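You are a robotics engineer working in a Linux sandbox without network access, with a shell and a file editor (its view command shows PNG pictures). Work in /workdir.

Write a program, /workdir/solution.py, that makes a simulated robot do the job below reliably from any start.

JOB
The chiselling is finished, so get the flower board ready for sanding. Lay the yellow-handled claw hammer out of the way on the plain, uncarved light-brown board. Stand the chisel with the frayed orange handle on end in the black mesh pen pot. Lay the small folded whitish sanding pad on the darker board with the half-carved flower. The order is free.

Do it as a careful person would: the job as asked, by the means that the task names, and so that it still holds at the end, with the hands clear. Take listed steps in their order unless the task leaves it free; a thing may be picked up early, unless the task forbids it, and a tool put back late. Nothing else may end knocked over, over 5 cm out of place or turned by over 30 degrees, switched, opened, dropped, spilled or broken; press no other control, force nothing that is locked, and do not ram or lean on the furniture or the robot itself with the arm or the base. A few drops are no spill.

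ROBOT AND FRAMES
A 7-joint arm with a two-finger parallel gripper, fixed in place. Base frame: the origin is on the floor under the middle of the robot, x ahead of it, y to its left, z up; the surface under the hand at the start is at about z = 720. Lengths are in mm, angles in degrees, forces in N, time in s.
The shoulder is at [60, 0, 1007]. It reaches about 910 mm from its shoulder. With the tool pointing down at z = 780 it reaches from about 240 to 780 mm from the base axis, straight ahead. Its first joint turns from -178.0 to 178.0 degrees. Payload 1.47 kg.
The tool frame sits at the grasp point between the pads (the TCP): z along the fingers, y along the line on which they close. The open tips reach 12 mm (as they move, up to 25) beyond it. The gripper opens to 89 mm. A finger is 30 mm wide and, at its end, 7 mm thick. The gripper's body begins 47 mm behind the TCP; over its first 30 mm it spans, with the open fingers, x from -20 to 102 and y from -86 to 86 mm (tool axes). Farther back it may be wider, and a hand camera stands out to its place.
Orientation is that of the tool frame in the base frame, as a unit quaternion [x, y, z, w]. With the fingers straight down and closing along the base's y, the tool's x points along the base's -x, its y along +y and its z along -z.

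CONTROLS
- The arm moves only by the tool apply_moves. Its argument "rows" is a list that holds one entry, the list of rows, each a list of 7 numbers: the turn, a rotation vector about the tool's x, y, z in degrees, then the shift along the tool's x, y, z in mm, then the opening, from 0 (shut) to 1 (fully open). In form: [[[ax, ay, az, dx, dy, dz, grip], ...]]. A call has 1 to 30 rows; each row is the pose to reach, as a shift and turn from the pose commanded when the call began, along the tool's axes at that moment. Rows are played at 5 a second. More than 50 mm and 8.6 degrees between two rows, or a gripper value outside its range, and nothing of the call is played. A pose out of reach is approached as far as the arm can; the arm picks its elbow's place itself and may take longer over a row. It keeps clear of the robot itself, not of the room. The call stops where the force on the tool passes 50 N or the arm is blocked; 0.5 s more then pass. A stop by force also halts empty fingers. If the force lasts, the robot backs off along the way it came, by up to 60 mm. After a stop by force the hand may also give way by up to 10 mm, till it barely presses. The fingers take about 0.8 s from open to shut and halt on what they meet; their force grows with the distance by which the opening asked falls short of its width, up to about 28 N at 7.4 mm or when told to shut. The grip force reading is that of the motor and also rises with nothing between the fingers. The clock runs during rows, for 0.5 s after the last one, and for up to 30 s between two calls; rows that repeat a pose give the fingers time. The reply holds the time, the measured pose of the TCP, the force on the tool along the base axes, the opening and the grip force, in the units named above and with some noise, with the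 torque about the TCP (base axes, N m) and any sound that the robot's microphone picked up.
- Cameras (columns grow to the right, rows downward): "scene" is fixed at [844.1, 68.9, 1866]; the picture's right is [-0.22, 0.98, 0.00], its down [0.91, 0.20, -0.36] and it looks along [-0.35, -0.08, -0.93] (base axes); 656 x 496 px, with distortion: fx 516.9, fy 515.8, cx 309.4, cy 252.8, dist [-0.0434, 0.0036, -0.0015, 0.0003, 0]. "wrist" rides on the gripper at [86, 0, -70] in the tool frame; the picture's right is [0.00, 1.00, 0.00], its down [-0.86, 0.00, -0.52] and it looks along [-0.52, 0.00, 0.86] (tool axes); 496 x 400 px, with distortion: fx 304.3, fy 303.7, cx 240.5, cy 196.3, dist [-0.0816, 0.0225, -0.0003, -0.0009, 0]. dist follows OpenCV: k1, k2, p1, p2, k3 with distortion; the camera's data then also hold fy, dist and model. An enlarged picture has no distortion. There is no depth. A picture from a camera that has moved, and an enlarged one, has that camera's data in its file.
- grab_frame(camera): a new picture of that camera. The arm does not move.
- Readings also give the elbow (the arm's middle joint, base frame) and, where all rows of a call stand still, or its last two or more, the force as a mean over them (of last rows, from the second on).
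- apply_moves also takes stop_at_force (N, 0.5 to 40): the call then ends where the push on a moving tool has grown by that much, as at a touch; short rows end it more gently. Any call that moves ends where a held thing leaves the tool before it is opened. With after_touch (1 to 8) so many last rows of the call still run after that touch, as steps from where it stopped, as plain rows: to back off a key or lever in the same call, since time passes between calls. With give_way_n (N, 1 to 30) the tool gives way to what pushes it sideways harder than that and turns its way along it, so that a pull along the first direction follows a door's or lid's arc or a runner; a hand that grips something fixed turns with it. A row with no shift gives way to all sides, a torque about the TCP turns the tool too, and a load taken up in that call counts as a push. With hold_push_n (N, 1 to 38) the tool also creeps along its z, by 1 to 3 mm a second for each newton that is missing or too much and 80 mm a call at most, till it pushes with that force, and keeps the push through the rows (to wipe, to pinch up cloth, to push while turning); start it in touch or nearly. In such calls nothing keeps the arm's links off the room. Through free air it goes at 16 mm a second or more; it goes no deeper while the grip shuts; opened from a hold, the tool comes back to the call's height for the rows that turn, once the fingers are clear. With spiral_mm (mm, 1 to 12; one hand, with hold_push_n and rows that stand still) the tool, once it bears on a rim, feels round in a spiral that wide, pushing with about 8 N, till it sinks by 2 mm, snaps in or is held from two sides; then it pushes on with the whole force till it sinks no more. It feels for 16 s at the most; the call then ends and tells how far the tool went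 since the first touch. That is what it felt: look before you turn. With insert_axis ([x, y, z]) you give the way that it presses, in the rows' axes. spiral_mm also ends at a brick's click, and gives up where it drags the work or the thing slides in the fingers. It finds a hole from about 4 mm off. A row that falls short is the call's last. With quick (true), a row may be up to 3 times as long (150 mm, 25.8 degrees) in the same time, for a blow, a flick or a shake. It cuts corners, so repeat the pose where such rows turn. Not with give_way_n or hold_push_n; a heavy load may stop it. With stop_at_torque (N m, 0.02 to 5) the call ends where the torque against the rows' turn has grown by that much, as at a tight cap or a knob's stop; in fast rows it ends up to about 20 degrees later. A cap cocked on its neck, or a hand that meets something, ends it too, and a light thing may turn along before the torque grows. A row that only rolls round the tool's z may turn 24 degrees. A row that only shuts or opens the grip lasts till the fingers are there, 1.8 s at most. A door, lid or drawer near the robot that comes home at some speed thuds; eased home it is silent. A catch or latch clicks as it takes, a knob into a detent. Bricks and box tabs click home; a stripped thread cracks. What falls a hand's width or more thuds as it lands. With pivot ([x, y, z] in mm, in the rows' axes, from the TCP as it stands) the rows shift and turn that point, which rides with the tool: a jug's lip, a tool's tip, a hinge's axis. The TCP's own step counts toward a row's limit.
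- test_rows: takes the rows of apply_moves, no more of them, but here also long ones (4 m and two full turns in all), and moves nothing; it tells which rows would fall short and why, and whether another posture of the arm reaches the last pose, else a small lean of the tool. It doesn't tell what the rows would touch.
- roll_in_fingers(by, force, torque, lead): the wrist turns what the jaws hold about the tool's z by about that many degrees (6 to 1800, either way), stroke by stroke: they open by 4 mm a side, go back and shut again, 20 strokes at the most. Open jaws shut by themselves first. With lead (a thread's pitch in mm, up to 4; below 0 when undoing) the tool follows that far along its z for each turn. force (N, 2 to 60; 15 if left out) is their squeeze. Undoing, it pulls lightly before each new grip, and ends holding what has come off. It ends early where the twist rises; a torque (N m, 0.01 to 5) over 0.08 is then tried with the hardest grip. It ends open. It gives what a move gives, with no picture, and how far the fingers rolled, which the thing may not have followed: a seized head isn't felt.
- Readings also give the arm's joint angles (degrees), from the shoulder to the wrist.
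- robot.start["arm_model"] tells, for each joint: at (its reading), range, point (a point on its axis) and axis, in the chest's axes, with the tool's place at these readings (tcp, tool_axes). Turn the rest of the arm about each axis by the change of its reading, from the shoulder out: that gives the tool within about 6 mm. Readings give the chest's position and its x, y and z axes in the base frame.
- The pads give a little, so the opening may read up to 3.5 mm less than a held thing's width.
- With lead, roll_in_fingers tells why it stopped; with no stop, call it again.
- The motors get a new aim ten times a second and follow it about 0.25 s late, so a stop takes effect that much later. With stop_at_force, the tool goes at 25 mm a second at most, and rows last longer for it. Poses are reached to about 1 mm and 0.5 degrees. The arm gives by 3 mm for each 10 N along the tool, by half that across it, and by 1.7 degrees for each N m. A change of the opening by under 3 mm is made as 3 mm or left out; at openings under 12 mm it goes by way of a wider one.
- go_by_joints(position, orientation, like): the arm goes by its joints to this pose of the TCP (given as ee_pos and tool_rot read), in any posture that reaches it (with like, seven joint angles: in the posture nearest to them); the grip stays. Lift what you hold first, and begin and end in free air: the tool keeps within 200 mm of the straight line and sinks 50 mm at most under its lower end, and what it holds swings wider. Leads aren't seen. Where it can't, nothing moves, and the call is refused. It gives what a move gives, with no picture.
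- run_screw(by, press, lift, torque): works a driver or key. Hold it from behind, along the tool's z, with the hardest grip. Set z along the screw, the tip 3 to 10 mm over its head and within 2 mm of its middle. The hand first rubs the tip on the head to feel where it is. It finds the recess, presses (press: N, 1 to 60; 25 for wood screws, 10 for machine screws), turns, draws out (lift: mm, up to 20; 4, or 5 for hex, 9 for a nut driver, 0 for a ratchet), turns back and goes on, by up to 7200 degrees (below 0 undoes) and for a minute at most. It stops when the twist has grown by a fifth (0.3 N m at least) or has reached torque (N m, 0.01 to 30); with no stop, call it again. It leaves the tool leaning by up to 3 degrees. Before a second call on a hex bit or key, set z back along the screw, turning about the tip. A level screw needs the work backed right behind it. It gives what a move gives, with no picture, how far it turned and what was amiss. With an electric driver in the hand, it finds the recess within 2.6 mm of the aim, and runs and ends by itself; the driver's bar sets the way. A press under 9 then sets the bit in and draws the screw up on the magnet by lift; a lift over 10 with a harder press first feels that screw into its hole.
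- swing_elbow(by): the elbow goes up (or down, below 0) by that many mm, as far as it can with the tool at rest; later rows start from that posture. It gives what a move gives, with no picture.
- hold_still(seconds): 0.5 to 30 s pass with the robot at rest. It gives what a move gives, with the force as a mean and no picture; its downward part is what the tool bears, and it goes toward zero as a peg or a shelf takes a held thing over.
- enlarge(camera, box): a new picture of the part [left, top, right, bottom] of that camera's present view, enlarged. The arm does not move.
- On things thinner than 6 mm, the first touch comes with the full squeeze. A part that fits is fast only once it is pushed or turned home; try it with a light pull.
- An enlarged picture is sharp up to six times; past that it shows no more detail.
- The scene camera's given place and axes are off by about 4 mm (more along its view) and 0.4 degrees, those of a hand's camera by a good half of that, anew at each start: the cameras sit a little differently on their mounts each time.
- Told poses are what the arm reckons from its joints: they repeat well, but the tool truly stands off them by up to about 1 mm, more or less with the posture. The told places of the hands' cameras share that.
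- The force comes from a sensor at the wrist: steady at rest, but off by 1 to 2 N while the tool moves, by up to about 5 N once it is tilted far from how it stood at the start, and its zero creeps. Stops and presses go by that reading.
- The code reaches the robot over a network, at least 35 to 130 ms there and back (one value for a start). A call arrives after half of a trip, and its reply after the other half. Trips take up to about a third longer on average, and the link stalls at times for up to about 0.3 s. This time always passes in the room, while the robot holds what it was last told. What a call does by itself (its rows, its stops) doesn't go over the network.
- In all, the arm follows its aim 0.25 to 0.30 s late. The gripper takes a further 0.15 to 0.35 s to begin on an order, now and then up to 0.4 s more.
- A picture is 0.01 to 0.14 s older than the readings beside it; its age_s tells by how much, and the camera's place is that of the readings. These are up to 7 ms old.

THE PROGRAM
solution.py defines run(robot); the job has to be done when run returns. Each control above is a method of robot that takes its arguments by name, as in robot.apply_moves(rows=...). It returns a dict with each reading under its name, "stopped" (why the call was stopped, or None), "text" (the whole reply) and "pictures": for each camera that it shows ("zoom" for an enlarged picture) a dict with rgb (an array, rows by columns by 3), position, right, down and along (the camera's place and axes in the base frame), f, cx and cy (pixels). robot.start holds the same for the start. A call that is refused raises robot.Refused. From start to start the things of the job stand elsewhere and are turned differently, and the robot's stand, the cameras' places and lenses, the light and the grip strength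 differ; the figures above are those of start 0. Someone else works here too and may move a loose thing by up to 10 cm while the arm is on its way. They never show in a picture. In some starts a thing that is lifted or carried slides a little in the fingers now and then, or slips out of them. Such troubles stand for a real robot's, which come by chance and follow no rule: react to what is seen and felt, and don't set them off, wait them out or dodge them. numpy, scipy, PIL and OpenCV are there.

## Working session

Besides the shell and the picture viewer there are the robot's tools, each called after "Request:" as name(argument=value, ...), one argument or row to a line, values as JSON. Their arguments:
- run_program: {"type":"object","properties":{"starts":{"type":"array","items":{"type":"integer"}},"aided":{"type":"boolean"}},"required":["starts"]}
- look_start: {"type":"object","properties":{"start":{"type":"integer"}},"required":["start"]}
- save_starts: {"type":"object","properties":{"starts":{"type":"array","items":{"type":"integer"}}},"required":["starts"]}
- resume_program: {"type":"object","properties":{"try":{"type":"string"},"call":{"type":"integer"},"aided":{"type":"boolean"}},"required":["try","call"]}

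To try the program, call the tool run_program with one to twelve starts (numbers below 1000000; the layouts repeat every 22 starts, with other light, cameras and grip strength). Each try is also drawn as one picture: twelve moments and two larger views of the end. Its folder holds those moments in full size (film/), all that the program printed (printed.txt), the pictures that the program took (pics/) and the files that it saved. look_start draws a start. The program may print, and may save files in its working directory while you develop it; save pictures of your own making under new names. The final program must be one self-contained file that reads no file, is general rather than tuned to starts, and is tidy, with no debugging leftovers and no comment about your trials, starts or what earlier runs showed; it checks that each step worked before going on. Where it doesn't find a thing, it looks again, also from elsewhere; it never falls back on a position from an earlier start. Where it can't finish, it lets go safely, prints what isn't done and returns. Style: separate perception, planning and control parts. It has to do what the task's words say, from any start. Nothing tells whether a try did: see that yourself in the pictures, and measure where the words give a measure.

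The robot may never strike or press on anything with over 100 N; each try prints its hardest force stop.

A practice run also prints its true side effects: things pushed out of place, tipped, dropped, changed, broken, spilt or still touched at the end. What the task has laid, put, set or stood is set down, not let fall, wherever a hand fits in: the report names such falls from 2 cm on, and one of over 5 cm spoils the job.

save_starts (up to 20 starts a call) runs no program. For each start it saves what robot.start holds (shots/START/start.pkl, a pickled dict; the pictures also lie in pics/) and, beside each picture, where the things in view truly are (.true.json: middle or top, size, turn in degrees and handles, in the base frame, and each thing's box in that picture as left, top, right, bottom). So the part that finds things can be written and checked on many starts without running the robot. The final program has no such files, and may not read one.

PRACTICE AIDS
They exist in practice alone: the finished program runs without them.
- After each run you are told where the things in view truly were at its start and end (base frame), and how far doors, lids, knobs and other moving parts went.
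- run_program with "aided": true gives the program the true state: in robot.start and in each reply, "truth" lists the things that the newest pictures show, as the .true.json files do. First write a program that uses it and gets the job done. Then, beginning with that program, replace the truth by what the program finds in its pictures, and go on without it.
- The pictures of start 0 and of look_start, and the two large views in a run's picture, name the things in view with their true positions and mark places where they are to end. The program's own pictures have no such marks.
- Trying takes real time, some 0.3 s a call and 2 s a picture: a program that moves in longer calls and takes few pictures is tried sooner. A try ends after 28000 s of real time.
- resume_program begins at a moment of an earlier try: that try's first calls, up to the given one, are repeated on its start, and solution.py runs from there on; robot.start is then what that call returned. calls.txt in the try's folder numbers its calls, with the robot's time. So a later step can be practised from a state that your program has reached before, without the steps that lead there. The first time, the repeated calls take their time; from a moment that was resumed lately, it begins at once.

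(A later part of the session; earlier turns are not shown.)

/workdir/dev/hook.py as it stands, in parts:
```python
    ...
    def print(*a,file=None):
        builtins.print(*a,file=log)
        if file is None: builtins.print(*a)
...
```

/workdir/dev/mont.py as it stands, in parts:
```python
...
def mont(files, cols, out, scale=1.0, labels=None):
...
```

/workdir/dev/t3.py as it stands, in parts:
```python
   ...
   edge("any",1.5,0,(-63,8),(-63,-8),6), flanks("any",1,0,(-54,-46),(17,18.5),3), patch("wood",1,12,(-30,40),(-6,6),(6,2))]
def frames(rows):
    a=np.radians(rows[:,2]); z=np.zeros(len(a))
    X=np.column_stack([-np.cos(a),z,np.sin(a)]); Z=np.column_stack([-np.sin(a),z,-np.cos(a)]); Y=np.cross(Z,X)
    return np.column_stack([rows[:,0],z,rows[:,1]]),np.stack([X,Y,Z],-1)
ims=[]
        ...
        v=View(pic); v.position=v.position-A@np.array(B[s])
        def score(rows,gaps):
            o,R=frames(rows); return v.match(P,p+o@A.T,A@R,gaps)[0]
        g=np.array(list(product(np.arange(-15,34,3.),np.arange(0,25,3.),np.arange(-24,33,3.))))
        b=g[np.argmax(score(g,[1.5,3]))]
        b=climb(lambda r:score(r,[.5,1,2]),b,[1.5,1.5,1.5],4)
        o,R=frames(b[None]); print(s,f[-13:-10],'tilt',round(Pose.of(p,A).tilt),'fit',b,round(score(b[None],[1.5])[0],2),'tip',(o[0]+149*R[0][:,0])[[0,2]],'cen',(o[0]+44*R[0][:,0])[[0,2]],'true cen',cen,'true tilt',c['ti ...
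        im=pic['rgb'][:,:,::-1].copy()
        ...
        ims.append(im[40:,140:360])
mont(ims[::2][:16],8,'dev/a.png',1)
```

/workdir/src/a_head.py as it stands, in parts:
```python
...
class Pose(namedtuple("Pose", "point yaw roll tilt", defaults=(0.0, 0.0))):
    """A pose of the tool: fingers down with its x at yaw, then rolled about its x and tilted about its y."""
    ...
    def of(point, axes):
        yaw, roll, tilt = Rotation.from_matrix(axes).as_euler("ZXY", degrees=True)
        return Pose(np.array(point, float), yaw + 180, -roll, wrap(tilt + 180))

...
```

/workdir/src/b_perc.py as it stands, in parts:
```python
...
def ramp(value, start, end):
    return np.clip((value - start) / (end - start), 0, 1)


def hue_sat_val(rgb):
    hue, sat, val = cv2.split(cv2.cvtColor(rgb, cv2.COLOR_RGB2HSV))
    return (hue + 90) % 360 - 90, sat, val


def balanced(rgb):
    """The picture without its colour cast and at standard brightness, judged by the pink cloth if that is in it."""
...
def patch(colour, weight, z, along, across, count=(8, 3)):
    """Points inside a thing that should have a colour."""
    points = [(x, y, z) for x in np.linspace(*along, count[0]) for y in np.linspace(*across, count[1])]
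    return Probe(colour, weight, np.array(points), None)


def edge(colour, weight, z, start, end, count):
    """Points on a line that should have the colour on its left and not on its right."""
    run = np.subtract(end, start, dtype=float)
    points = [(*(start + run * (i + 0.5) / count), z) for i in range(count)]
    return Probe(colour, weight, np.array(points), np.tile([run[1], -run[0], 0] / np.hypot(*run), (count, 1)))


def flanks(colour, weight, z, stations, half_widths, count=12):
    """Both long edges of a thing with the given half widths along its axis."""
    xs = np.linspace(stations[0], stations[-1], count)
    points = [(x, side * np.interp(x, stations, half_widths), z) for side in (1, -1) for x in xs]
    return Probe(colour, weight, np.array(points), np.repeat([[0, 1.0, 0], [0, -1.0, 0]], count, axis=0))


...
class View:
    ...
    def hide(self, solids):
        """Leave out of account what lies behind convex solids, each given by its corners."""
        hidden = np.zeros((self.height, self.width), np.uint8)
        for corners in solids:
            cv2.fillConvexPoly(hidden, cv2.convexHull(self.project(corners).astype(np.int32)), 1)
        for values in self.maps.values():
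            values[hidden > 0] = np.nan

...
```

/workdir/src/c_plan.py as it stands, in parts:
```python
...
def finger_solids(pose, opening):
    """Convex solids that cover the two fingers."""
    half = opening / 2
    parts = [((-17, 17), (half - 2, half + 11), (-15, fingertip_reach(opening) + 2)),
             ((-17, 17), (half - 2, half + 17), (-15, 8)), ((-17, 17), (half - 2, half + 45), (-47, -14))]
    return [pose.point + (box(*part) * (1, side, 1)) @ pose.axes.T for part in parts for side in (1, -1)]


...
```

View /workdir/dev/a.png

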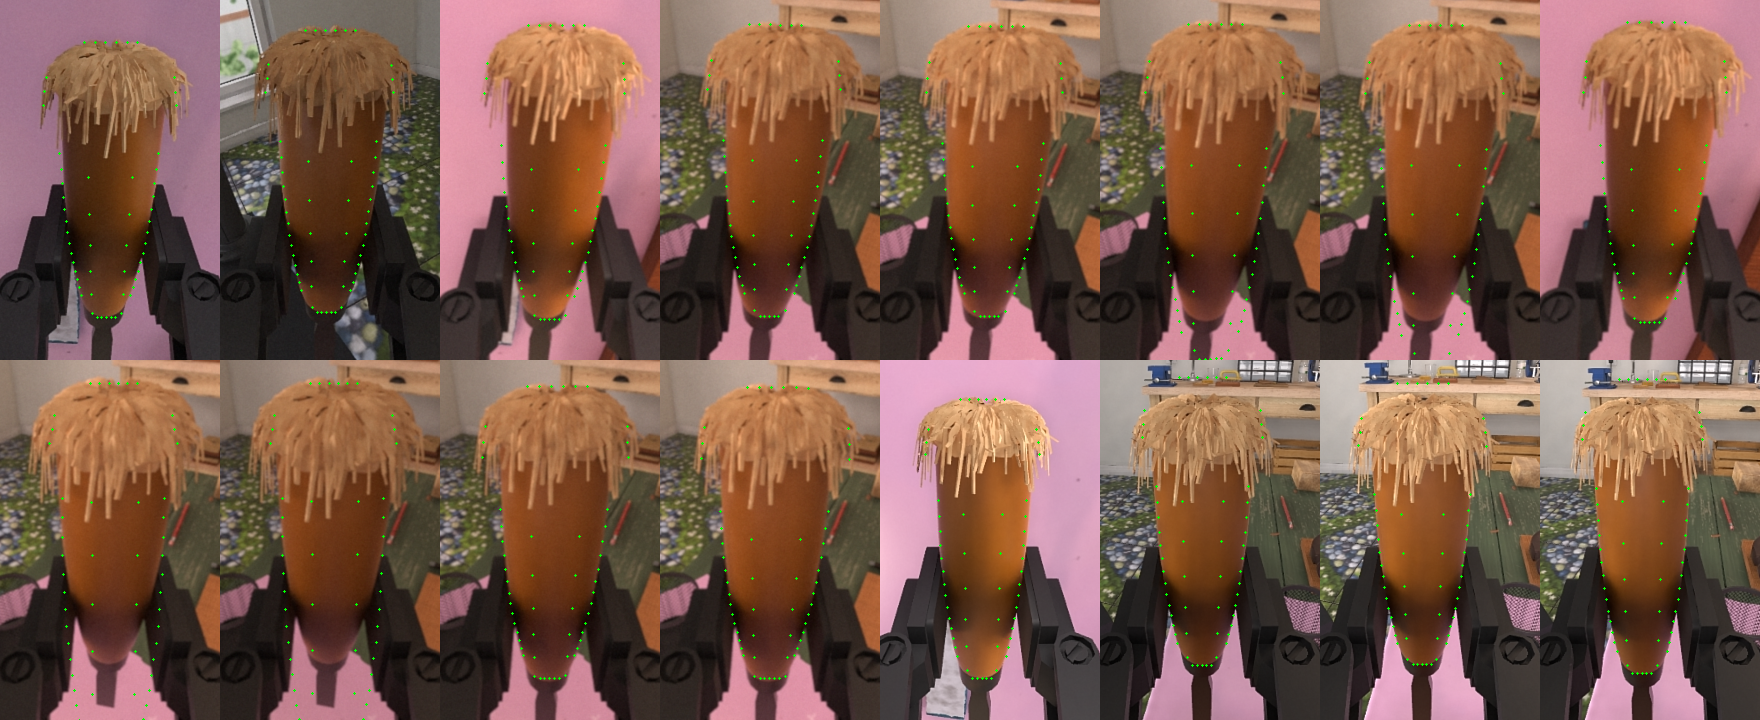

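```bash
cd /workdir && python3 - <<'EOF'
s=open('dev/t3.py').read()
a=s.index('P=['); b=s.index('def frames')
s=s[:a]+'''P=[flanks("any",3,0,(-30,-10,15,35,46),(15.1,15.3,14.4,12.4,11.0),14), patch("wood",1,12,(-30,10),(-6,6),(4,2)),
   edge("dark",1.5,9.5,(50.5,4),(50.5,-4),4), patch("dark",1,9,(55,62),(-4,4),(2,2)), flanks("any",1,0,(56,64),(9.5,9.5),3),
   patch("dark",1,0,(85,145),(-1,1),(6,1)), edge("any",0.5,0,(149,-3),(149,3),3),
   edge("frayed",2,0,(-63,8),(-63,-8),6), patch("frayed",1,12,(-57,-50),(-8,8),(2,4))]
_cm=colour_maps
def colour_maps(rgb):
    m=_cm(rgb); h,s,v=hue_sat_val(balanced(cv2.GaussianBlur(rgb.astype(np.float32)/255,(0,0),.6)))
    m['frayed']=np.minimum(ramp(h,15,22),ramp(h,42,36))*ramp(s,.25,.35)*ramp(s,.68,.58)*ramp(v,.3,.42); return m
'''+s[b:]
s=s.replace("        def score(rows,gaps):","        v.hide(finger_solids(Pose.of(p,A),32))\n        def score(rows,gaps):")
s=s.replace("np.arange(-15,34,3.),np.arange(0,25,3.),np.arange(-24,33,3.)","np.arange(-9,25,3.),np.arange(6,25,3.),np.arange(-12,31,3.)")
s=s.replace("o,R=frames(b[None]); print(s,f[-13:-10],'tilt',round(Pose.of(p,A).tilt),'fit',b,round(score(b[None],[1.5])[0],2),'tip',(o[0]+149*R[0][:,0])[[0,2]],'cen',(o[0]+44*R[0][:,0])[[0,2]],'true cen',cen,'true tilt',c['tilt'])",
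 "o,R=frames(b[None]); tl=Pose.of(p,A).tilt; print(s,f[-13:-10],'fit',b,round(score(b[None],[1.5])[0],2),'cen err',((o[0]+44*R[0][:,0])-cen)[[0,2]],'pitch err',round(b[2]-(c['tilt']-tl)) if tl>45 else '')")
s=s.replace("mont(ims[::2][:16]","mont(ims[::3][:16]")
open('dev/t3.py','w').write(s)
EOF
python3 dev/t3.py | paste - - | column -t -s$'\t'
```

```text
bash: column: command not found
```

```bash
cd /workdir && python3 dev/t3.py | sed 's/cen err//; s/pitch err//; s/fit//; s/  */ /g' | paste - -
```

```text
0 041 [ 5.6 18.2 -2.6] 0.94 [-0.7 2.9] 	0 049 [ 8.2 5.8 -18.2] 0.88 [ 2.9 -24.6] -24
0 052 [ 9. 23.4 -10.9] 0.91 [-1.7 1.7] -15	0 057 [11.6 11.6 3. ] 0.95 [-0.3 0.7] -2
1 124 [12.4 18.4 -1.5] 0.85 [-1.5 2.9] 	1 132 [11.8 21.2 -3.8] 0.77 [-2.2 3.3] -6
1 135 [12. 20.6 -3.2] 0.77 [-2.1 2.4] -5	1 138 [11.8 21.4 -3.9] 0.78 [-2.2 2.4] -6
1 141 [15.2 10.3 7.3] 0.74 [2.4 1.2] 5	1 173 [13.5 14.2 1.5] 0.88 [-0.6 1.9] 
1 179 [19.1 8.6 5.2] 0.74 [ 4.6 -1.3] 3	1 182 [18.6 9. 5.2] 0.73 [ 4.4 -1. ] 3
1 185 [18.6 7.9 6.6] 0.75 [ 4.6 -1.1] 4	1 188 [18.9 7.7 6.6] 0.75 [ 4.7 -1.5] 3
1 215 [14.2 11.6 3.9] 0.92 [0.3 1.1] 	1 221 [15. 17.8 6.2] 0.78 [-1. 1.8] -4
1 224 [15. 17.8 6.2] 0.78 [-1.3 1.8] -4	1 227 [14.8 18.8 5.2] 0.77 [-0.9 2. ] -4
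1 230 [15.2 17.6 6.2] 0.78 [-0.8 2. ] -4	1 255 [11.4 20.2 -4.5] 0.91 [-2. 3.] 
1 261 [12.6 16.3 0.2] 0.86 [-0.7 2.1] -3	1 264 [18.9 7.3 6.9] 0.79 [ 5.5 -2.2] 4
1 267 [18.4 8.6 5.4] 0.8 [ 4.7 -1.7] 2	1 270 [18.2 9. 5.2] 0.79 [ 4.5 -1.4] 2
2 041 [ 6.4 18.8 -3.9] 0.97 [0.6 2.6] 	2 048 [13.7 16.1 1.7] 0.75 [ 6.5 -3.1] -2
2 051 [11.8 20.1 -1.9] 0.77 [ 4.4 -2.6] -6	2 054 [ 7.3 22.1 -0.9] 0.75 [-0. 0.2] -5
2 057 [12.4 21.9 -5.1] 0.81 [ 5.3 -3. ] -9	2 087 [ 5.6 19.5 -5.2] 0.95 [0.6 2.7] 
2 094 [10.9 20.6 -8.1] 0.81 [ 5.4 -2.4] -8	2 097 [11.4 18.9 -6.4] 0.81 [ 5.7 -2.8] -6
2 100 [11.2 19.3 -6.4] 0.78 [ 5.3 -2.8] -6	2 103 [11.8 16.7 -3.2] 0.78 [ 5.1 -2.6] -3
2 127 [ 8.8 12.2 -1.9] 0.79 [0.4 2.2] 	2 133 [ 8.6 12.6 -3. ] 0.91 [-0. 0.9] -3
2 136 [ 8.4 13.3 -3.9] 0.92 [-0.4 0.7] -4	2 139 [ 8.6 12.8 -3.4] 0.91 [-0.3 0.9] -3
2 142 [ 9. 12.9 -3.8] 0.92 [-0. 0.8] -3	2 169 [ 7.5 15.6 -5.8] 0.83 [0.5 2.2] 
2 187 [ 6.2 20.6 -12.2] 0.8 [-0. 2.1] 	2 192 [ 7.9 14.1 -5.1] 0.9 [0. 0.5] -4
2 195 [ 7.7 14.2 -5.2] 0.88 [-0.4 1. ] -5	2 198 [ 7.7 14.8 -6. ] 0.89 [-0.4 0.9] -5
2 201 [ 7.5 15.2 -6.4] 0.88 [-0.4 1.1] -6	
```

```bash
cd /workdir && python3 - <<'EOF'
s=open('dev/t3.py').read()
s=s.replace("return np.column_stack([rows[:,0],z,rows[:,1]]),np.stack([X,Y,Z],-1)","return np.column_stack([z,z,rows[:,1]])-rows[:,:1]*X,np.stack([X,Y,Z],-1)")
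s=s.replace("np.arange(-9,25,3.),np.arange(6,25,3.),np.arange(-12,31,3.)","np.arange(-6,22,2.),[Z0],np.arange(-12,31,2.)").replace("b,[1.5,1.5,1.5],4)","b,[1,0,1],3)")
s=s.replace("        def score(rows,gaps):","        Z0=10.5 if (s==2 and k>110) else 12.7\n        def score(rows,gaps):")
s=s.replace("'cen err',((o[0]+44*R[0][:,0])-cen)[[0,2]],'pitch err',round(b[2]-(c['tilt']-tl)) if tl>45 else '')","'tip err',((o[0]+149*R[0][:,0])-cen-105*np.array([-np.cos(np.radians(c['tilt']-tl)),0,np.sin(np.radians(c['tilt']-tl))]))[[0,2]] if tl>45 else ((o[0]+44*R[0][:,0])-cen)[[0,2]], 'up' if tl>45 else 'level')")
open('dev/t3.py','w').write(s)
EOF
python3 dev/t3.py | sed 's/tip err//; s/fit//; s/  */ /g' | paste - -
```

```text
0 041 [ 7.8 12.7 3.2] 0.95 [1.4 1.4] level	0 049 [ 8.2 12.7 3.2] 0.68 [ 0.4 -6.5] up
0 052 [11.5 12.7 2.5] 0.93 [-0.2 -3.1] up	0 057 [11.5 12.7 2.5] 0.95 [-0.7 -3.3] up
1 124 [14.2 12.7 6. ] 0.84 [0.6 1.5] level	1 132 [15. 12.7 7. ] 0.74 [1.8 9.9] up
1 135 [15. 12.7 7. ] 0.74 [1.8 9.2] up	1 138 [15. 12.7 7. ] 0.75 [1.8 9. ] up
1 141 [15. 12.7 7. ] 0.74 [2.7 9.3] up	1 173 [14.2 12.7 4. ] 0.88 [0.2 1.2] level
1 179 [14.8 12.7 5. ] 0.79 [0.4 5.6] up	1 182 [14.8 12.7 5. ] 0.79 [0.8 5.6] up
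1 185 [14.8 12.7 5. ] 0.78 [0.9 5. ] up	1 188 [14.8 12.7 5. ] 0.79 [0.5 3.8] up
1 215 [14.2 12.7 4. ] 0.91 [0.3 1.3] level	1 221 [21. 12.7 13.5] 0.68 [6.6 3.5] up
1 224 [21. 12.7 13.8] 0.69 [6.5 4.1] up	1 227 [20.2 12.7 13.8] 0.69 [6.6 5.2] up
1 230 [21. 12.7 13.5] 0.69 [6.6 3.8] up	1 255 [14. 12.7 5. ] 0.93 [0.5 1.5] level
1 261 [18. 12.7 1.5] 0.83 [ 4.6 -4.1] up	1 264 [18. 12.7 1.5] 0.82 [ 4.1 -4.5] up
1 267 [17.5 12.7 1.8] 0.82 [ 3.6 -3.6] up	1 270 [18. 12.7 1.5] 0.82 [ 4.1 -4.2] up
2 041 [ 8.8 12.7 3. ] 0.93 [2.9 1.4] level	2 048 [15. 12.7 5.5] 0.69 [ 8.3 -1.4] up
2 051 [11.2 12.7 6.8] 0.59 [4.5 0.4] up	2 054 [14.8 12.7 6.8] 0.69 [ 8.1 -0. ] up
2 057 [15. 12.7 5. ] 0.7 [ 8. -3.2] up	2 087 [ 8.2 12.7 2.2] 0.94 [3.1 1.4] level
2 094 [13. 12.7 2. ] 0.74 [7.2 1.3] up	2 097 [13. 12.7 1.8] 0.74 [7.1 0.6] up
2 100 [13. 12.7 1.5] 0.7 [ 6.8 -0.3] up	2 103 [13. 12.7 1.2] 0.76 [ 6.2 -0.7] up
2 127 [ 8.5 12.7 -3. ] 0.81 [0.1 2.3] level	2 133 [ 9.2 10.5 -1. ] 0.87 [ 0.6 -1.5] up
2 136 [ 9.2 10.5 -1. ] 0.88 [ 0.3 -1.7] up	2 139 [ 9.2 10.5 -1. ] 0.86 [ 0.2 -1.3] up
2 142 [ 9.8 10.5 -1.2] 0.91 [ 0.7 -1.1] up	2 169 [ 9.2 10.5 -0.8] 0.77 [2. 1.2] level
2 187 [ 8.8 10.5 0. ] 0.85 [1.6 1.3] level	2 192 [ 8.8 10.5 -1.2] 0.89 [ 0.8 -0.7] up
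2 195 [ 8.8 10.5 -1.2] 0.83 [ 0.5 -1.2] up	2 198 [ 8.8 10.5 -1.2] 0.88 [ 0.4 -0.4] up
2 201 [ 8.8 10.5 -1.2] 0.83 [ 0.6 -1.3] up	
```

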